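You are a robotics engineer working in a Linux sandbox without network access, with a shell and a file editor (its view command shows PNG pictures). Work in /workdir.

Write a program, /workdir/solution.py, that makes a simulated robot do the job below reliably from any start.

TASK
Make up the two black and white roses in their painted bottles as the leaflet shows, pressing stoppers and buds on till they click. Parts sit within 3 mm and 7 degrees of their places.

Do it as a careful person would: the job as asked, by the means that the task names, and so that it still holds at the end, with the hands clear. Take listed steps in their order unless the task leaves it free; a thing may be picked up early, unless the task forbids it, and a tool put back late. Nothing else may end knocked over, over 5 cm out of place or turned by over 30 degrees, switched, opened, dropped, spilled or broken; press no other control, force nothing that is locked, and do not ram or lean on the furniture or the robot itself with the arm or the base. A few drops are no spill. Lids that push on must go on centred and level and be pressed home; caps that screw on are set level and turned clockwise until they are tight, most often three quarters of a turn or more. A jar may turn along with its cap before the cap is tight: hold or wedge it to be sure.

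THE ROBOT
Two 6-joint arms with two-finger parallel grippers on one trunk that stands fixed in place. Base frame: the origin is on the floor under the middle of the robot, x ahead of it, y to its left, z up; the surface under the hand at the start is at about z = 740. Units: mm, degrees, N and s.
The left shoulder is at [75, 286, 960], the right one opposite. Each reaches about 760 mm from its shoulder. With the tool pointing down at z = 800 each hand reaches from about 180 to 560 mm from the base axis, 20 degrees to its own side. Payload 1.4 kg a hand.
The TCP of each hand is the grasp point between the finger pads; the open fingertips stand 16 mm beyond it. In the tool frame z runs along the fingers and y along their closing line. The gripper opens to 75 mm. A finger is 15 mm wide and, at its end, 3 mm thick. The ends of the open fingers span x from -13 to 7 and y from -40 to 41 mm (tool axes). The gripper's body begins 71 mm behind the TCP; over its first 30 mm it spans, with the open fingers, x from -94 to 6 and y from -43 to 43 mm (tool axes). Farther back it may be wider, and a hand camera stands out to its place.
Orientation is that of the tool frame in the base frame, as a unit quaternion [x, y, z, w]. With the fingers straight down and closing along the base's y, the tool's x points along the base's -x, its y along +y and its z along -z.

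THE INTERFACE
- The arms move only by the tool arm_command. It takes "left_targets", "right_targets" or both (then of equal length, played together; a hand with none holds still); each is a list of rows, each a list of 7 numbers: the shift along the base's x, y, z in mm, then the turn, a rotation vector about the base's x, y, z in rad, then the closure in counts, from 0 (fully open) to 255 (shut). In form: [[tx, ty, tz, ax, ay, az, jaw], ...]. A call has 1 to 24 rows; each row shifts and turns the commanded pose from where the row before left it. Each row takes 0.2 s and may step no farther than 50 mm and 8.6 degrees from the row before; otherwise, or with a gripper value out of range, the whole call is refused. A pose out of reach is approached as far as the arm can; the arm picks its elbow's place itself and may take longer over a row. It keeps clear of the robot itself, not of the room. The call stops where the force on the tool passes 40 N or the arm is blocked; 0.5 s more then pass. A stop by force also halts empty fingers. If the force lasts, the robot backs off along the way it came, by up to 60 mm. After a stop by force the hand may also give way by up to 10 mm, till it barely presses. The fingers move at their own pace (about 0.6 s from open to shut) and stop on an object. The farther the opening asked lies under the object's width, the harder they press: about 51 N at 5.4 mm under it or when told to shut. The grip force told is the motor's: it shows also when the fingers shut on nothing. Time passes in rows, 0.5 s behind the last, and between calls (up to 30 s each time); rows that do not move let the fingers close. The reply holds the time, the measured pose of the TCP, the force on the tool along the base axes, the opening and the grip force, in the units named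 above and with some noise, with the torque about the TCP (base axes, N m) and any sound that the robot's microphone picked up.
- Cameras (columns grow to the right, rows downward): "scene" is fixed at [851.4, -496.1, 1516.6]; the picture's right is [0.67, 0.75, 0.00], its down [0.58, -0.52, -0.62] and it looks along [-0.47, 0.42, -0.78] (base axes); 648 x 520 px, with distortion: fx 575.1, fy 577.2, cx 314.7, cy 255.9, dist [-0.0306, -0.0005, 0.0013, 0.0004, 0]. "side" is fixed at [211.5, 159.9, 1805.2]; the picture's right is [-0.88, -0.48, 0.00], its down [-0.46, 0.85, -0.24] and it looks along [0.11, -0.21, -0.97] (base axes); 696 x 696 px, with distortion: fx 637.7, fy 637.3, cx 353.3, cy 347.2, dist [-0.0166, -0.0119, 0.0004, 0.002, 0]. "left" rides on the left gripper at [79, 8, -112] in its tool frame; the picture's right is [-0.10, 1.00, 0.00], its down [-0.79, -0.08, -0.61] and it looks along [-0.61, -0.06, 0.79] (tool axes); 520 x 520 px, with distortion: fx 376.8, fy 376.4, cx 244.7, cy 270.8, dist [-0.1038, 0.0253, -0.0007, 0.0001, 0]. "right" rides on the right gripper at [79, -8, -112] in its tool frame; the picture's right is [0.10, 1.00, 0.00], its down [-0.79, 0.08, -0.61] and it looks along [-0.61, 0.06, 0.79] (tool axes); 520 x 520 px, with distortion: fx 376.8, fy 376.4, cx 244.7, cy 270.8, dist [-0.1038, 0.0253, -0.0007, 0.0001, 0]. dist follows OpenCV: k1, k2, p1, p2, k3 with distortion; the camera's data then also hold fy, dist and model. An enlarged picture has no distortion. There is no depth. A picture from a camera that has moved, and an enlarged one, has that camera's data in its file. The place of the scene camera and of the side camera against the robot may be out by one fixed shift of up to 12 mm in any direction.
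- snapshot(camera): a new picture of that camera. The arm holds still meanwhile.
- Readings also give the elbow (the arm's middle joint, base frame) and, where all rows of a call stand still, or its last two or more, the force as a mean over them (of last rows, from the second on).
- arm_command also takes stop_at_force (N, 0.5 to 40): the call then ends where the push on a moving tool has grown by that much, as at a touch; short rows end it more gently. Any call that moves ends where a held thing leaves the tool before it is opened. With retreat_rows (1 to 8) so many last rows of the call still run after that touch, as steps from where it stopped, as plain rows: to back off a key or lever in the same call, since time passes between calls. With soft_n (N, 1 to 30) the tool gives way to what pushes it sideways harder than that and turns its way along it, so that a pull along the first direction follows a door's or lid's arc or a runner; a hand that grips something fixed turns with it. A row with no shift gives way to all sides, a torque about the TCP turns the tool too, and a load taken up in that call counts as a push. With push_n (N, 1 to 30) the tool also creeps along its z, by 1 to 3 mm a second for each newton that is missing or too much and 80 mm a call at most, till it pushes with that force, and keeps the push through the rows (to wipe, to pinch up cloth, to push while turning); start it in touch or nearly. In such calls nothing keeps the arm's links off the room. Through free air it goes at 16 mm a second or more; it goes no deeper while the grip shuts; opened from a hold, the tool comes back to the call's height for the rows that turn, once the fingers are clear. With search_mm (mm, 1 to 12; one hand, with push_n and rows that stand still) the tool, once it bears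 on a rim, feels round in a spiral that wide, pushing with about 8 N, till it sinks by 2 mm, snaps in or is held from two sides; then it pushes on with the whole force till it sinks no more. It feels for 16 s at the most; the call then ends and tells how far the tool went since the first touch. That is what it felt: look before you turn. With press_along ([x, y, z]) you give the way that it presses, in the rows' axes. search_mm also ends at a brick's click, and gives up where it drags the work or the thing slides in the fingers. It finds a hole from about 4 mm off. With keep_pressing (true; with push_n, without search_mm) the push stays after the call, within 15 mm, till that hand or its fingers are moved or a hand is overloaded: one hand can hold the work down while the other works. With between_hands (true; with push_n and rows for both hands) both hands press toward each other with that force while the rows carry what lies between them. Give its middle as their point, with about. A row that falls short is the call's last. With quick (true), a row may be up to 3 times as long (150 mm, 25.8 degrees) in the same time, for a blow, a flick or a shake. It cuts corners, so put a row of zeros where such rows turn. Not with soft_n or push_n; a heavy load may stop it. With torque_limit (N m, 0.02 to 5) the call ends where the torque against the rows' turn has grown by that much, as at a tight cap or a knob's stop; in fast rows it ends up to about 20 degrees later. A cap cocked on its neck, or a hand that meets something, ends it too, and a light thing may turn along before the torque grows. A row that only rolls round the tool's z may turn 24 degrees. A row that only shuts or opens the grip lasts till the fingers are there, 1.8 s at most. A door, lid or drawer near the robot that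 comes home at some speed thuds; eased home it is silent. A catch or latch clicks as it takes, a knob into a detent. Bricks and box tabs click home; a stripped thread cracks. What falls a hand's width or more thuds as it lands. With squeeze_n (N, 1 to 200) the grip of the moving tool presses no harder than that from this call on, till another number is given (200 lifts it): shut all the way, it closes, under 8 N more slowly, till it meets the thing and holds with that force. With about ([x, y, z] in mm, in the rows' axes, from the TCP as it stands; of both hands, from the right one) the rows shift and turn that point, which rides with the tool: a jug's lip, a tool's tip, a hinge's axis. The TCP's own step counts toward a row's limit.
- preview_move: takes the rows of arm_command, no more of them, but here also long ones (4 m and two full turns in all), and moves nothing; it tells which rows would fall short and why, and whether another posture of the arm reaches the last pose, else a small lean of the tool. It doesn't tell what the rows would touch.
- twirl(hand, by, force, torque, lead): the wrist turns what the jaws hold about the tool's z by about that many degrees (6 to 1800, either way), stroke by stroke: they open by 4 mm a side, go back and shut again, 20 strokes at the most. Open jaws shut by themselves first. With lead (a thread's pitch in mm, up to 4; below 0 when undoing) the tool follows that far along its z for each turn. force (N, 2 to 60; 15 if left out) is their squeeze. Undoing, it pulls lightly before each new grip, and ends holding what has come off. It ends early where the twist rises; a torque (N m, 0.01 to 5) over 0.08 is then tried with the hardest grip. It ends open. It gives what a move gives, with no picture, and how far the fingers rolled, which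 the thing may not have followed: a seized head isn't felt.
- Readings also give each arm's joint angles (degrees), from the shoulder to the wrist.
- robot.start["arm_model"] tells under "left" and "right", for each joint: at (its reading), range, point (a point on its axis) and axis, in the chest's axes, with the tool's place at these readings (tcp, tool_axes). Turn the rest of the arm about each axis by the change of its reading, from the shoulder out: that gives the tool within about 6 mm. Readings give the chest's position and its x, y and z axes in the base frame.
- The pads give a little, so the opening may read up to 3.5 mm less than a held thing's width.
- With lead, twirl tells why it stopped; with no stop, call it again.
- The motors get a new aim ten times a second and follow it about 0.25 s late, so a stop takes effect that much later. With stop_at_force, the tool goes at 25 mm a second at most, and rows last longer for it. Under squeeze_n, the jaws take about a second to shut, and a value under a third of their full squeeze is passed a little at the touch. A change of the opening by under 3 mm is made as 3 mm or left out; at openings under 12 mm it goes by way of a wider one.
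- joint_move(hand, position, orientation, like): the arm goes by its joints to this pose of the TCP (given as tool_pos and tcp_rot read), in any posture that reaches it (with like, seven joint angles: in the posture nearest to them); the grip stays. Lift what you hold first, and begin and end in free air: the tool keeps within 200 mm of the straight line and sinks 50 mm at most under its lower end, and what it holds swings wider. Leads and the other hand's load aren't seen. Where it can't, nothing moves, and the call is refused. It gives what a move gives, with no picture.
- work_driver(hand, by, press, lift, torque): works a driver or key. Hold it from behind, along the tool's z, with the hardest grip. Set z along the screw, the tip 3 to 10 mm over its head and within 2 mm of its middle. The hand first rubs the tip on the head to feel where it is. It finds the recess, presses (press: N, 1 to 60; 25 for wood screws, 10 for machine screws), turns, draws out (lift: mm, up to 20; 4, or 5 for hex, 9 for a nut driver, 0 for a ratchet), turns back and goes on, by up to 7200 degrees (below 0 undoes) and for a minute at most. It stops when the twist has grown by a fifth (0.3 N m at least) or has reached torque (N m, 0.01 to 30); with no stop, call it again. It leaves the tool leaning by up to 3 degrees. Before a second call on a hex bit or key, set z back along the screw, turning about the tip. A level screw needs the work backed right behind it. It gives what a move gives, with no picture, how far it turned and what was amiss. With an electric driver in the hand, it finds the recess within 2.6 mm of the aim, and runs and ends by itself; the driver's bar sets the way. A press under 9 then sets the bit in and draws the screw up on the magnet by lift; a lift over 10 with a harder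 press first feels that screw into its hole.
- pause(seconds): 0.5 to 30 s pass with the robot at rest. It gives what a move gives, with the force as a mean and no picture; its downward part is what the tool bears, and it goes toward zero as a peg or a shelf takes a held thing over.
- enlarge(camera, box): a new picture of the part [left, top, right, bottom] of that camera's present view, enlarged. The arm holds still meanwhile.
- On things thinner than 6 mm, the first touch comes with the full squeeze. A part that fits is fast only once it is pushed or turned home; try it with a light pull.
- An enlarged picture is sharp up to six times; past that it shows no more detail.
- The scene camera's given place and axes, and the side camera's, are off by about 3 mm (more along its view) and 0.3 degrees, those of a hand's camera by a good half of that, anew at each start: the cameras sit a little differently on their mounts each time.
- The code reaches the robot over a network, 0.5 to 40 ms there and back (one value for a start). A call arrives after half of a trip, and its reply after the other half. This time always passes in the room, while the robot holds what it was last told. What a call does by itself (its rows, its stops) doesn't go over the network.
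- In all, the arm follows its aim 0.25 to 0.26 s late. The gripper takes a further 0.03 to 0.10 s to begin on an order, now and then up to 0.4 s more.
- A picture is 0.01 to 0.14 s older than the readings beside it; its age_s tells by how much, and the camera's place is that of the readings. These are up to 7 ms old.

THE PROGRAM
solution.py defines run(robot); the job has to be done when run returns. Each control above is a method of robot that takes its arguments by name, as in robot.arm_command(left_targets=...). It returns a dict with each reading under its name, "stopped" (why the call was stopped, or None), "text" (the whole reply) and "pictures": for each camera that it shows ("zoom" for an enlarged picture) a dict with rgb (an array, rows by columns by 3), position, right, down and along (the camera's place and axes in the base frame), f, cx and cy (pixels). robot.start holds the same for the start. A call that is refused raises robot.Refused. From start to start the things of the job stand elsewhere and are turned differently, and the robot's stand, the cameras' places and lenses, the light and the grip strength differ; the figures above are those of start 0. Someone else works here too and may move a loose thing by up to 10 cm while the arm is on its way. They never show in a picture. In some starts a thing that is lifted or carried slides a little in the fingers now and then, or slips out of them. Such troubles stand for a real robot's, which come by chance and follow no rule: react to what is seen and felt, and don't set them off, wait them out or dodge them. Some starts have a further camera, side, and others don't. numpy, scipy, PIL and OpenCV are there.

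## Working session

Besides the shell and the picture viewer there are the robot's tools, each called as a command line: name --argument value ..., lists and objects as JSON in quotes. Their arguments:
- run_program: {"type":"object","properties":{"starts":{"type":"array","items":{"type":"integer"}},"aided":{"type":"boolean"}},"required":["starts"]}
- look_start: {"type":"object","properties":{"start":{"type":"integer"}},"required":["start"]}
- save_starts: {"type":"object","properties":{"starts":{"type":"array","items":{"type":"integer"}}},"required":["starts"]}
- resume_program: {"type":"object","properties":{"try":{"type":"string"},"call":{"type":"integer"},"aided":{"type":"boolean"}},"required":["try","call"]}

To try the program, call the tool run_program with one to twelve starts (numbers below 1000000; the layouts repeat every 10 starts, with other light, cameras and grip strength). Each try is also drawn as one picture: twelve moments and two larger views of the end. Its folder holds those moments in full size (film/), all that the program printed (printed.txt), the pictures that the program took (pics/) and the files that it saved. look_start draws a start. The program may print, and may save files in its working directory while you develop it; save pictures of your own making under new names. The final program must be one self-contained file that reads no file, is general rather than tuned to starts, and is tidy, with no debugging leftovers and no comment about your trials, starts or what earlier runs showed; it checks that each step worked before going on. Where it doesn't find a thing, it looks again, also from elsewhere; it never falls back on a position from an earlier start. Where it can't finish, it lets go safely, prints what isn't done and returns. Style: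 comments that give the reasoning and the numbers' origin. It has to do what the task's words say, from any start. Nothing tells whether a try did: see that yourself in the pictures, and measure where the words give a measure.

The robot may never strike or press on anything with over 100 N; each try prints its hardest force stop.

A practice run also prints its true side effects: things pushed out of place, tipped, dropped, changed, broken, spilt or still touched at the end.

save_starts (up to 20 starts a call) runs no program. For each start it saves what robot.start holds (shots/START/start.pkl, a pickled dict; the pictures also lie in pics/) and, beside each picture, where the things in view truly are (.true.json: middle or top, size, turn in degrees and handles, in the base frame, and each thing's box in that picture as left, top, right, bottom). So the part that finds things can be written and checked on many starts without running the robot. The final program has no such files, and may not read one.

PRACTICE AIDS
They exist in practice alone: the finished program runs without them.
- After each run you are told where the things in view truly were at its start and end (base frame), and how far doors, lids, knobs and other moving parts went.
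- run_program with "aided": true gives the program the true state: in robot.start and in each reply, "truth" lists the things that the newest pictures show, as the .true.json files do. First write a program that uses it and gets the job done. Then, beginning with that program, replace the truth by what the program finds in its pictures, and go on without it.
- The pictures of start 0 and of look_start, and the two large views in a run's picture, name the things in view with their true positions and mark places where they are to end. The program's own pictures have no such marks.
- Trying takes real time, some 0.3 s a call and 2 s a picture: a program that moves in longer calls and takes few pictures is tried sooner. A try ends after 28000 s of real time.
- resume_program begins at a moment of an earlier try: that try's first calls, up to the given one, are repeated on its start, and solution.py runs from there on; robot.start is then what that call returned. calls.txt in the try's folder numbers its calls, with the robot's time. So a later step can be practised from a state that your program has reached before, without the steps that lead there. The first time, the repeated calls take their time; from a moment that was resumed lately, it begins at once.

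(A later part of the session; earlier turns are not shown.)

```bash
cd /workdir && wc -l src/*.py tmp/*.py | tail -60
```

```text
   198 src/a_geom.py
   109 src/b_arm.py
   184 src/c_move.py
   113 src/d_solid.py
   104 src/e_plan.py
   143 src/f_calib.py
   185 src/g_fit.py
   142 src/h_kit.py
    52 src/i_survey.py
    59 src/j_bench.py
   189 src/k_find.py
    37 src/kin0.py
   266 src/m_work.py
    77 tmp/ba.py
    23 tmp/dev.py
    47 tmp/e1.py
    11 tmp/e10.py
    38 tmp/e2.py
    24 tmp/e3.py
    36 tmp/e4.py
     8 tmp/e4run.py
    41 tmp/e5.py
    20 tmp/e6.py
     6 tmp/e7.py
    26 tmp/e8.py
    36 tmp/e9.py
    25 tmp/em.py
    41 tmp/em2.py
     8 tmp/env.py
    10 tmp/fake.py
  1744 tmp/lib.py
    12 tmp/mont.py
    23 tmp/ortho.py
    12 tmp/ov.py
    24 tmp/ramp.py
    14 tmp/s.py
    67 tmp/shapes_dev.py
    64 tmp/spy.py
    14 tmp/t.py
     6 tmp/t2.py
    21 tmp/tf.py
  4259 total
```

```bash
cd /workdir && cat src/a_geom.py src/b_arm.py src/c_move.py
```

```text
"""Make up the pair of bottle roses as the leaflet shows."""
import itertools
from functools import cached_property

import cv2
import numpy as np
from scipy import ndimage
from scipy.linalg import block_diag
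from scipy.spatial import ConvexHull
from scipy.spatial.transform import Rotation

X, Y, Z = np.eye(3)


class Trouble(Exception):
    """A step did not work out; the message says what was seen or felt."""


# --------------------------------------------------------------------------------------
# Geometry.  Poses are 4 x 4 matrices in mm; angles are in degrees; arrays may be stacked.
# --------------------------------------------------------------------------------------

def norm(v):
    return np.linalg.norm(v, axis=-1)


def unit(v):
    v = np.asarray(v, float)
    return v / np.maximum(norm(v), 1e-12)[..., None]


def turn(rotvec):
    """Rotation matrices for rotation vectors given in degrees."""
    v = np.radians(np.asarray(rotvec, float))
    return Rotation.from_rotvec(v.reshape(-1, 3)).as_matrix().reshape(v.shape + (3,))


def about(axis, angle):
    return turn(np.asarray(angle, float)[..., None] * axis)


def turn_of(R):
    """Rotation vectors in degrees for rotation matrices."""
    return np.degrees(Rotation.from_matrix(R.reshape(-1, 3, 3)).as_rotvec()).reshape(R.shape[:-1])


def angle(a, b):
    return np.degrees(np.arccos(np.clip((unit(a) * unit(b)).sum(-1), -1, 1)))


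def pose(R=np.eye(3), p=(0, 0, 0)):
    R, p = np.asarray(R, float), np.asarray(p, float)
    T = np.zeros(np.broadcast_shapes(R.shape[:-2], p.shape[:-1]) + (4, 4))
    T[..., :3, :3], T[..., :3, 3], T[..., 3, 3] = R, p, 1
    return T


def inv(T):
    R = np.swapaxes(T[..., :3, :3], -1, -2)
    return pose(R, -(R @ T[..., :3, 3:])[..., 0])


def carry(T, points):
    """Points (n x 3, or one) taken through one pose or a stack of them."""
    points = np.asarray(points, float)
    if points.ndim == 1:
        return T[..., :3, :3] @ points + T[..., :3, 3]
    return points @ np.swapaxes(T[..., :3, :3], -1, -2) + T[..., None, :3, 3]


def nudged(T, step):
    """T shifted by step[:3] and turned about its own origin by step[3:], along world axes."""
    step = np.asarray(step, float)
    return pose(turn(step[..., 3:]) @ T[..., :3, :3], T[..., :3, 3] + step[..., :3])


def shifted(T, shift):
    return pose(T[..., :3, :3], T[..., :3, 3] + shift)


def step_to(A, B):
    """The step for which nudged(A, step) is B."""
    R = B[..., :3, :3] @ np.swapaxes(A[..., :3, :3], -1, -2)
    return np.concatenate([B[..., :3, 3] - A[..., :3, 3], turn_of(R)], -1)


def swing(a, b):
    """The shortest rotation that takes direction a to direction b."""
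    axis = np.cross(a, b)
    axis = np.where(norm(axis)[..., None] < 1e-9, np.cross(a, X + 0.37 * Y), axis)
    return turn(unit(axis) * angle(a, b)[..., None])


def grid(*axes):
    """All combinations of the given values, one flat array for each axis."""
    return [g.ravel() for g in np.meshgrid(*axes, indexing="ij")]


# Hues as log(red / green) and log(blue / green), measured in balanced pictures. Light and shade
# hardly change them. Black and white are both grey, and differ in brightness.
HUES = [("grey", 0.0, 0.0), ("grey", 0.05, -0.06), ("pink", 0.23, 0.14), ("blue", -0.18, 0.08),
        ("green", -0.38, -0.42), ("green", -0.28, -0.5), ("green", -0.23, -0.27), ("green", -0.18, -0.55),
        ("yellow", 0.04, -0.36), ("wood", 0.2, -0.27), ("wood", 0.3, -0.42), ("wood", 0.13, -0.22),
        ("mat", -0.41, -0.14), ("mat", -0.2, -0.09)]
GRIPPER_GREY = np.array([58.7, 57.0, 55.0])         # its colour when the marble is a neutral 210


class View:
    """A picture without distortion, together with the pose of its camera."""

    def __init__(self, picture, T, arm):
        self.K = np.array([[picture["f"], 0, picture["cx"]],
                           [0, picture.get("fy", picture["f"]), picture["cy"]], [0, 0, 1.0]])
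        self.rgb = np.ascontiguousarray(picture["rgb"], np.uint8)
        if "dist" in picture:
            self.rgb = cv2.undistort(self.rgb, self.K, np.asarray(picture["dist"], float))
        self.T, self.f = T, self.K[0, 0]
        self.size = np.array(self.rgb.shape[1::-1])
        self.arm, self.q, self.slack = arm, arm.q, arm.slack
        self.screens = arm.solids()     # bodies of the robot that stand in this view
        self.doubt = 0.8                # mm that it may be off sideways, as calibration leaves it

    @property
    def eye(self):
        return self.T[:3, 3]

    def project(self, points):
        """Pixels and depths of world points."""
        p = (points - self.eye) @ self.T[:3, :3] @ self.K.T
        return p[..., :2] / np.maximum(p[..., 2:], 1.0), p[..., 2]

    def rays(self, pixels):
        ones = np.ones(np.shape(pixels)[:-1] + (1,))
        return np.concatenate([pixels, ones], -1) @ np.linalg.inv(self.K).T @ self.T[:3, :3].T

    def on_plane(self, pixels, z):
        rays = self.rays(pixels)
        return self.eye + rays * (z - self.eye[2]) / np.minimum(rays[..., 2:], -1e-6)

    def inside(self, pixels, margin=2):
        return ((pixels >= margin) & (pixels < self.size - 1 - margin)).all(-1)

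    def cover(self, solids):
        """A mask of the pixels that the solids cover."""
        mask = np.zeros(self.rgb.shape[:2], np.uint8)
        for solid in solids:
            pixels, depth = self.project(solid.corners)
            if (depth > 5).sum() >= 3:
                outline = cv2.convexHull(np.clip(pixels[depth > 5], -1e4, 1e4).astype(np.float32))
                cv2.fillConvexPoly(mask, outline.round().astype(np.int32), 1)
        return mask

    @cached_property
    def clear(self):
        """A mask of the pixels that are well clear of the robot."""
        grow = 2 * int(self.f / 60) + 1
        return 1 - cv2.dilate(self.cover(self.screens), np.ones((grow, grow), np.uint8))

    @cached_property
    def shades(self):
        """For each pixel the nearest of the HUES, and its brightness."""
        rgb = cv2.GaussianBlur(self.rgb.astype(np.float32), (0, 0), 0.8) * self.arm.balance.astype(np.float32)
        red, green, blue = cv2.split(np.log(rgb + 8))
        hue = np.argmin([(red - green - a) ** 2 + (blue - green - b) ** 2 for _, a, b in HUES], 0)
        light = rgb.max(2)
        # Black takes on the tint of the wood beside it, but no shadow makes the wood that dark.
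        return np.where((light < 42) & (red > green), 0, hue).astype(np.uint8), light.astype(np.uint8)

    def mask(self, colour, leeway=0):
        """The pixels of that colour. Leeway lets black and white overlap, for unusual exposures."""
        hue, light = self.shades
        if colour in ("black", "white"):
            return self.mask("grey") & (light < 80 + leeway if colour == "black" else light >= 80 - leeway)
        return np.array([name == colour for name, _, _ in HUES])[hue]

    @cached_property
    def slopes(self):
        """Squared slopes of the log colours (xx, xy, yy), so that edges on black count like others."""
        level = cv2.GaussianBlur(np.log(self.rgb.astype(np.float32) + 18), (0, 0), 0.9)
        dy, dx = np.gradient(level, axis=(0, 1))
        slopes = np.dstack([(dx * dx).sum(2), (dx * dy).sum(2), (dy * dy).sum(2)])
        grain = np.sqrt(np.median(slopes[..., 0] + slopes[..., 2]))
        return slopes / np.float32(max(0.025, 3 * grain) ** 2)


def camera_pose(picture):
    axes = np.array([picture["right"], picture["down"], picture["along"]]).T
    return pose(Rotation.from_matrix(axes).as_matrix(), picture["position"])


def sample(image, pixels):
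    """Bilinear samples of an image at an array of pixels."""
    flat = np.asarray(pixels, np.float32).reshape(-1, 2)
    padded = np.concatenate([flat, np.zeros((-len(flat) % 256 or 256, 2), np.float32)])
    out = cv2.remap(image, padded.reshape(-1, 256, 2), None, cv2.INTER_LINEAR,
                    borderMode=cv2.BORDER_REPLICATE)
    return out.reshape((-1,) + image.shape[2:])[:len(flat)].reshape(pixels.shape[:-1] + image.shape[2:])


# --------------------------------------------------------------------------------------
# The arms.  Joint vectors hold the six real joints as they are read: base, shoulder,
# elbow, wrist pitch, wrist swing, roll.
# --------------------------------------------------------------------------------------

OPEN = 75.0                                 # the widest opening of the fingers
REAL_JOINTS = [0, 1, 3, 4, 5, 6]            # the third of the seven that are told is rigid
FLIP = np.diag([-1.0, 1.0, -1.0])           # the tool's axes when it points straight down


class Chain:
    """Forward and inverse kinematics of one arm. The lengths are those of arm_model."""

    LINKS = np.array([264.0, 252.24, 74.0])     # upper arm, forearm, wrist
    KINK = 13.76                                # the forearm's chord rises 60 mm in 245 mm
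    SHOULDER = 20.0                             # ahead of the base joint's axis
    TCP = np.array([-44.0, 0.0, -166.3])        # from where swing and roll axes cross

    def __init__(self, side, base=np.zeros(6), links=np.zeros(3)):
        self.side = side
        self.base = nudged(pose(p=[60, 300 * side, 960]), base)
        self.links = self.LINKS + links

    def frames(self, q):
        """The tool's pose, and for each joint a point on its axis and that axis."""
        q = np.moveaxis(np.asarray(q, float), -1, 0)
        yaw = self.base[:3, :3] @ about(Z, -self.side * q[0])
        shoulder = self.base[:3, 3] + self.SHOULDER * yaw[..., 0]
        elbow = shoulder + self.links[0] * (yaw @ about(Y, q[1]))[..., 2]
        wrist = elbow + self.links[1] * (yaw @ about(Y, q[1] + q[2] - 90 - self.KINK))[..., 0]
        pitch = yaw @ about(Y, q[1] + q[2] + q[3] - 180)
        cross = wrist - self.links[2] * pitch[..., 2]
        R = pitch @ about(X, self.side * (q[4] - 90)) @ about(Z, self.side * q[5])
        points = [self.base[:3, 3] + 0 * shoulder, shoulder, elbow, wrist, cross, cross]
        axes = [-self.side * yaw[..., 2], yaw[..., 1], yaw[..., 1], yaw[..., 1],
                self.side * pitch[..., 0], self.side * R[..., 2]]
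        return pose(R @ FLIP, cross + R @ self.TCP), np.stack(points, -2), np.stack(axes, -2)

    def forward(self, q):
        return self.frames(q)[0]

    def jacobian(self, q, point=None):
        """Shift of a point on the tool (the TCP if none) and turn, per degree of each joint."""
        T, points, axes = self.frames(q)
        point = T[:3, 3] if point is None else point
        return np.vstack([np.radians(np.cross(axes, point - points)).T, axes.T])

    def inverse(self, T):
        """Joints for tool poses, elbow up; NaN where the pose is too far away."""
        T = inv(self.base) @ T
        R = T[..., :3, :3] @ FLIP
        cross = T[..., :3, 3] - R @ self.TCP
        yaw = np.degrees(np.arctan2(cross[..., 1], cross[..., 0]))
        M = about(Z, -yaw) @ R
        pitch = np.arctan2(M[..., 0, 2], M[..., 2, 2])
        upper, fore, wrist = self.links
        out = norm(cross[..., :2]) - self.SHOULDER + wrist * np.sin(pitch)
        up = cross[..., 2] + wrist * np.cos(pitch)
        with np.errstate(invalid="ignore"):
            bend = np.arccos((out ** 2 + up ** 2 - upper ** 2 - fore ** 2) / (2 * upper * fore))
        lean = np.degrees(np.arctan2(out, up) - np.arctan2(fore * np.sin(bend), upper + fore * np.cos(bend)))
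        elbow = np.degrees(bend) + self.KINK
        return np.stack([-self.side * yaw, lean, elbow, np.degrees(pitch) + 180 - lean - elbow,
                         90 - self.side * np.degrees(np.arcsin(np.clip(M[..., 1, 2], -1, 1))),
                         self.side * np.degrees(np.arctan2(M[..., 1, 0], M[..., 1, 1]))], -1)


class Errors:
    """How the true arm differs from what its motors read. Each entry: usual value, spread."""

    PRIOR = {
        "zero": ([0] * 6, [1, 1, 1.5, 3, 3, 3]),                      # joint zeros, degrees
        "base": ([0] * 6, [7, 7, 4, 0.4, 0.6, 0.4]),                  # mm and degrees
        "links": ([0] * 3, [1.5] * 3),                                # mm
        "mount": ([0] * 6, [2, 2, 2, 0.25, 0.25, 0.25]),              # the camera on the hand
        "sag": ([0, 0.11, -0.15, 0.8, 0.9, 0], [1e-3, 0.06, 0.08, 0.25, 0.5, 1e-3]),  # degrees per N m
        "gain": ([0, -0.55, 0, 0, 0, 0], [0.15, 0.3, 0.25, 0.3, 0.2, 0.05]),       # degrees per radian
        "play": ([0.17, 0.06, 0.04, 0.04, 0.07, 0.07], [0.03] * 6),   # half the backlash, degrees
    }
    MEAN, SPREAD = (np.concatenate(column).astype(float) for column in zip(*PRIOR.values()))
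    MIDDLE = np.array([25, 20, 90, 60, 90, 0])
    MASSES = [1.5, 1.0, 0.45, 0.4, 0.8]         # kg, estimates for the links from the upper arm out

    def __init__(self, side, mount, values=MEAN):
        ends = np.cumsum([len(mean) for mean, _ in self.PRIOR.values()])
        self.zero, base, links, shift, self.sag, self.gain, self.play = np.split(values, ends[:-1])
        self.values, self.chain, self.mount = values, Chain(side, base, links), nudged(mount, shift)

    def bend(self, q, slack):
        """True minus read joint angles. slack tells to which side the backlash is taken up."""
        T, points, axes = self.chain.frames(q)
        middles = [(points[..., i, :] + points[..., i + 1, :]) / 2 for i in (1, 2, 3, 4)]
        middles.append(carry(T, [-35, 0, -100]))
        torque = np.zeros(np.shape(q))
        for i, (middle, mass) in enumerate(zip(middles, self.MASSES)):
            lever = (middle[..., None, :] - points[..., :i + 2, :]) / 1000
            torque[..., :i + 2] += (np.cross(lever, -9.81 * mass * Z) * axes[..., :i + 2, :]).sum(-1)
        return self.zero + self.sag * torque + self.gain * np.radians(q - self.MIDDLE) - self.play * slack

    def tool(self, q, slack=0):
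        return self.chain.forward(q + self.bend(q, slack))

    def joints(self, T, slack=0):
        """The readings at which the tool truly has the pose T."""
        true = self.chain.inverse(T)
        safe = np.nan_to_num(true)
        return true - self.bend(safe - self.bend(safe, slack), slack)


class Arm:
    """One arm: what it was told, what it reads, and where it truly is."""

    # A joint comes to rest this far behind its command (degrees), going down and going up, with
    # the hand 400 mm out; the shoulder's friction grows with each 100 mm more.
    LAG = np.array([[0.30, 1.30, 0.85, 0.60, 0.60, 0.55], [0.40, 0.95, 0.60, 0.55, 0.62, 0.58]])
    LAG_GROWTH = np.outer([0.3, 0.18], np.eye(6)[1])
    SLIP = np.array([0.15, 0.2, 0.4, 0.15, 0.06, 0.1])      # the scatter of one small step, degrees

    def __init__(self, robot, name):
        self.robot, self.name = robot, name
        self.side = 1 if name == "left" else -1
        self.ideal = Chain(self.side)
        model = robot.start["arm_model"][name]
        self.limits = np.array(model["range"], float)[REAL_JOINTS]
        self.q = np.array(model["at"], float)[REAL_JOINTS]
        self.told, self.slack, self.jaw = self.q.copy(), np.zeros(6), 0
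        self.held, self.clicked = None, False
        self.balance = np.ones(3)       # gains that take the colour cast out of its camera's pictures
        self.lens = robot.start["pictures"][name]
        self.given_mount = inv(self.ideal.forward(self.q)) @ camera_pose(self.lens)
        self.errors = Errors(self.side, self.given_mount)
        self.read(robot.start)

    def read(self, reply):
        """Take in a reply. Joints come in tenths of a degree; the tool's pose refines them."""
        coarse = np.array(reply[self.name + "_joint angles"], float)[REAL_JOINTS]
        tool = pose(Rotation.from_quat(reply[self.name + "_tcp_rot"]).as_matrix(), reply[self.name + "_tool_pos"])
        noise = np.array([0.1] * 3 + [0.04] * 3 + [0.03] * 6)
        rows = np.vstack([self.ideal.jacobian(coarse), np.eye(6)]) / noise[:, None]
        misfit = np.r_[step_to(self.ideal.forward(coarse), tool), np.zeros(6)] / noise
        q = coarse + np.linalg.lstsq(rows, misfit, rcond=None)[0]
        self.slack = np.clip(self.slack + (q - self.q) / np.maximum(self.errors.play, 0.02), -1, 1)
        self.q = q
        self.gap = reply[self.name + "_finger_gap"]
        self.grip = reply[self.name + "_finger_force"]
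        self.force = np.array(reply[self.name + "_contact_force"], float)

    @property
    def tool(self):
        return self.errors.tool(self.q, self.slack)

    def play(self, path, rest=0, pace=1.0, **options):
        """Command the joints along a path, then stand still for so many rows. False if cut short."""
        joints = [self.told]
        for q in path:
            ends = self.ideal.forward(np.linspace(joints[-1], q, 9))
            steps = step_to(ends[:-1], ends[1:])
            # A row may step 50 mm and 8.6 degrees; stay well under both.
            count = len(steps) * max(norm(steps[:, :3]).max() / 42, norm(steps[:, 3:]).max() / 7.5) / pace
            joints.extend(np.linspace(joints[-1], q, max(1, int(np.ceil(count))) + 1)[1:])
        joints = np.array(joints + [joints[-1]] * rest)
        poses = self.ideal.forward(joints)
        steps = step_to(poses[:-1], poses[1:])
        rows = [[*map(float, s[:3]), *map(float, np.radians(s[3:])), int(self.jaw)] for s in steps]
        self.clicked = False
        for first in range(0, len(rows), 24):
            reply = self.robot.arm_command(**{self.name + "_targets": rows[first:first + 24]}, **options)
            self.read(reply)
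            self.told = joints[min(first + 24, len(rows))]
            self.clicked |= "click" in reply["text"]
            if reply["stopped"] or "out of reach" in reply["text"]:
                self.take_up()
                return False
        return True

    def take_up(self):
        """A call that ends early leaves the command somewhere unknown. Set it to where the arm is."""
        self.told = self.centred()
        T = self.ideal.forward(self.told)
        try:
            self.read(self.robot.joint_move(hand=self.name, position=T[:3, 3].tolist(),
                                            orientation=Rotation.from_matrix(T[:3, :3]).as_quat().tolist(),
                                            like=np.insert(self.told, 2, 0).tolist()))
        except self.robot.Refused:
            pass

    def set_gap(self, gap, rest=4, **options):
        self.jaw = int(round(255 * (1 - np.clip(gap, 0, OPEN) / OPEN)))
        self.play([], rest, **options)

    def lags(self, q):
        out = norm(self.ideal.forward(q)[..., :2, 3] - self.ideal.base[:2, 3])
        return self.LAG + self.LAG_GROWTH * (out[..., None, None] - 400) / 100

    def centred(self):
        """The command that leaves every joint in the middle of its friction band."""
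        down, up = self.lags(self.q)
        return self.q + (up - down) / 2

    def go(self, path, rest=4, **options):
        """Run along the waypoints, each commanded far enough ahead, and come to rest at the last."""
        path = np.array(path)
        ways, lags = np.clip(np.diff(path, axis=0, prepend=[self.q]) / 0.1, -1, 1), self.lags(path)
        leads = ways * np.where(ways > 0, lags[:, 1], lags[:, 0])
        return self.play([self.q + leads[0], *(path + leads)], rest, **options)

    def line_to(self, goal, start=None, spacing=8.0):
        """The postures along the straight line of the tool to the goal."""
        start = self.tool if start is None else start
        step = step_to(start, goal)
        count = int(max(norm(step[:3]) / spacing, norm(step[3:]) / 3)) + 1
        poses = nudged(start, np.linspace(0, 1, count + 1)[1:, None] * step)
        rough = self.errors.joints(poses)
        return self.errors.joints(poses, np.sign(np.nan_to_num(rough[-1] - self.q)))

    def glide(self, goal, rest=3, spacing=8.0, **options):
        """Move the tool straight to the goal, at most so many mm a row."""
        path = self.line_to(goal, spacing=spacing)
        if np.isnan(path).any():
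            raise Trouble("the %s arm cannot reach that far" % self.name)
        return self.go(path, rest, **options)

    def settle(self, goal, point, within, turned_within=(2.5, 2.5, 2.5), way_on=Z, tries=14):
        """Work the tool toward the goal till a point on it is within so many mm along x, y and z.

        The joints stick and slip, so small steps are made by short pulses of the command, and the
        friction that each joint meets here is learnt on the way. The wrist steps most finely and
        makes up for the rest. A miss along way_on counts as a miss in height only.
        """
        scale = np.diag(1 / np.r_[np.ones(3) * within, turned_within])
        scale[:2, 2] = -scale[:2, :2] @ way_on[:2] / way_on[2]
        middle, band = self.centred(), np.tile(self.lags(self.q).mean(0), (2, 1))
        choices = np.array(list(itertools.product((0, 1), repeat=6)))[1:]
        luck = np.random.default_rng(0).normal(size=(100, 1, 6))
        for _ in range(tries):
            tool, start = self.tool, self.q
            miss = scale @ np.r_[carry(goal, point) - carry(tool, point), step_to(tool, goal)[3:]]
            if max(norm(miss[:2]), np.abs(miss[2:]).max()) < 1:
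                return True
            # Among all sets of joints, move the one that is likeliest to end within the bounds.
            weight = np.array([1, 1, 1, 1.6, 1.6, 1.6])
            effect = self.errors.chain.jacobian(start + self.errors.bend(start, 0), carry(tool, point))
            effect, miss = scale @ effect * weight[:, None], miss * weight
            steps = np.linalg.pinv(effect * choices[:, None]) @ miss * choices
            made = steps + luck * (self.SLIP + 0.1 * np.abs(steps)) * choices
            left = miss - made @ effect.T
            want = steps[np.argmax((1 / (1 + norm(left[..., :2]) ** 6 + (left[..., 2:] ** 6).sum(-1))).mean(0))]
            way = np.sign(want)
            sides = (way > 0).astype(int), np.arange(6)
            middle = np.where(way, self.centred(), middle)
            push = want + way * band[sides]
            # The motors' lag passes on little more than half of a pulse that lasts one row.
            short = np.abs(want) < 0.35
            rows = [middle + np.where(short, 0, push * share) for share in (0.6, 1)] if not short.all() else []
            self.play(rows + [middle + np.where(short, 1.8 * push, push), middle + want], 1)
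            band[sides] += 0.7 * np.clip((want - (self.q - start)) * way, -0.2, np.where(short, 0.2, 0.5))
            middle = np.where(way, self.centred(), middle)
        return False

    def solids(self):
        tool = self.tool
        return [solid.at(tool) for solid in finger_solids(self.gap) + HAND_SOLIDS]

    def vantages(self, targets, distances, rng):
        """Random postures that put each target into the upper part of the camera's picture, clear
        of the fingers. Returns them (NaN if out of reach) and the camera's poses."""
        count, mount = len(targets), self.errors.mount
        along = unit(rng.normal(size=(count, 3)))
        along[:, 2] = -np.abs(along[:, 2])
        in_camera = np.c_[rng.uniform(-0.3, 0.3, count), rng.uniform(-0.48, -0.22, count), np.ones(count)]
        R = turn(along * rng.uniform(-180, 180, (count, 1))) @ swing(in_camera @ mount[:3, :3].T, along)
        eyes = targets - along * rng.uniform(*distances, (count, 1))
        T = pose(R, eyes - R @ mount[:3, 3])
        return self.errors.joints(T), T @ mount

    def look(self, point=None, width=None):
        """A picture from the hand's camera: all of it, or so many mm wide round a point."""
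        T = self.tool @ self.errors.mount
        if point is None:
            picture = self.robot.snapshot(camera=self.name)["pictures"][self.name]
        else:
            lens, seen = self.lens, carry(inv(T), point)
            flat = seen[:2] / seen[2]
            middle = lens["f"] * flat * (1 + lens["dist"][0] * flat @ flat) + [lens["cx"], lens["cy"]]
            size = np.array(lens["rgb"].shape[1::-1])
            # Past six times an enlargement shows no more detail.
            half = int(np.clip(lens["f"] * width / seen[2] / 2, size.min() / 12, size.min() / 2 - 2))
            middle = np.clip(middle, half, size - half - 1).astype(int)
            corners = [int(c) for c in (*(middle - half), *(middle + half))]
            picture = self.robot.enlarge(camera=self.name, box=corners)["pictures"]["zoom"]
        return View(picture, T, self)
```

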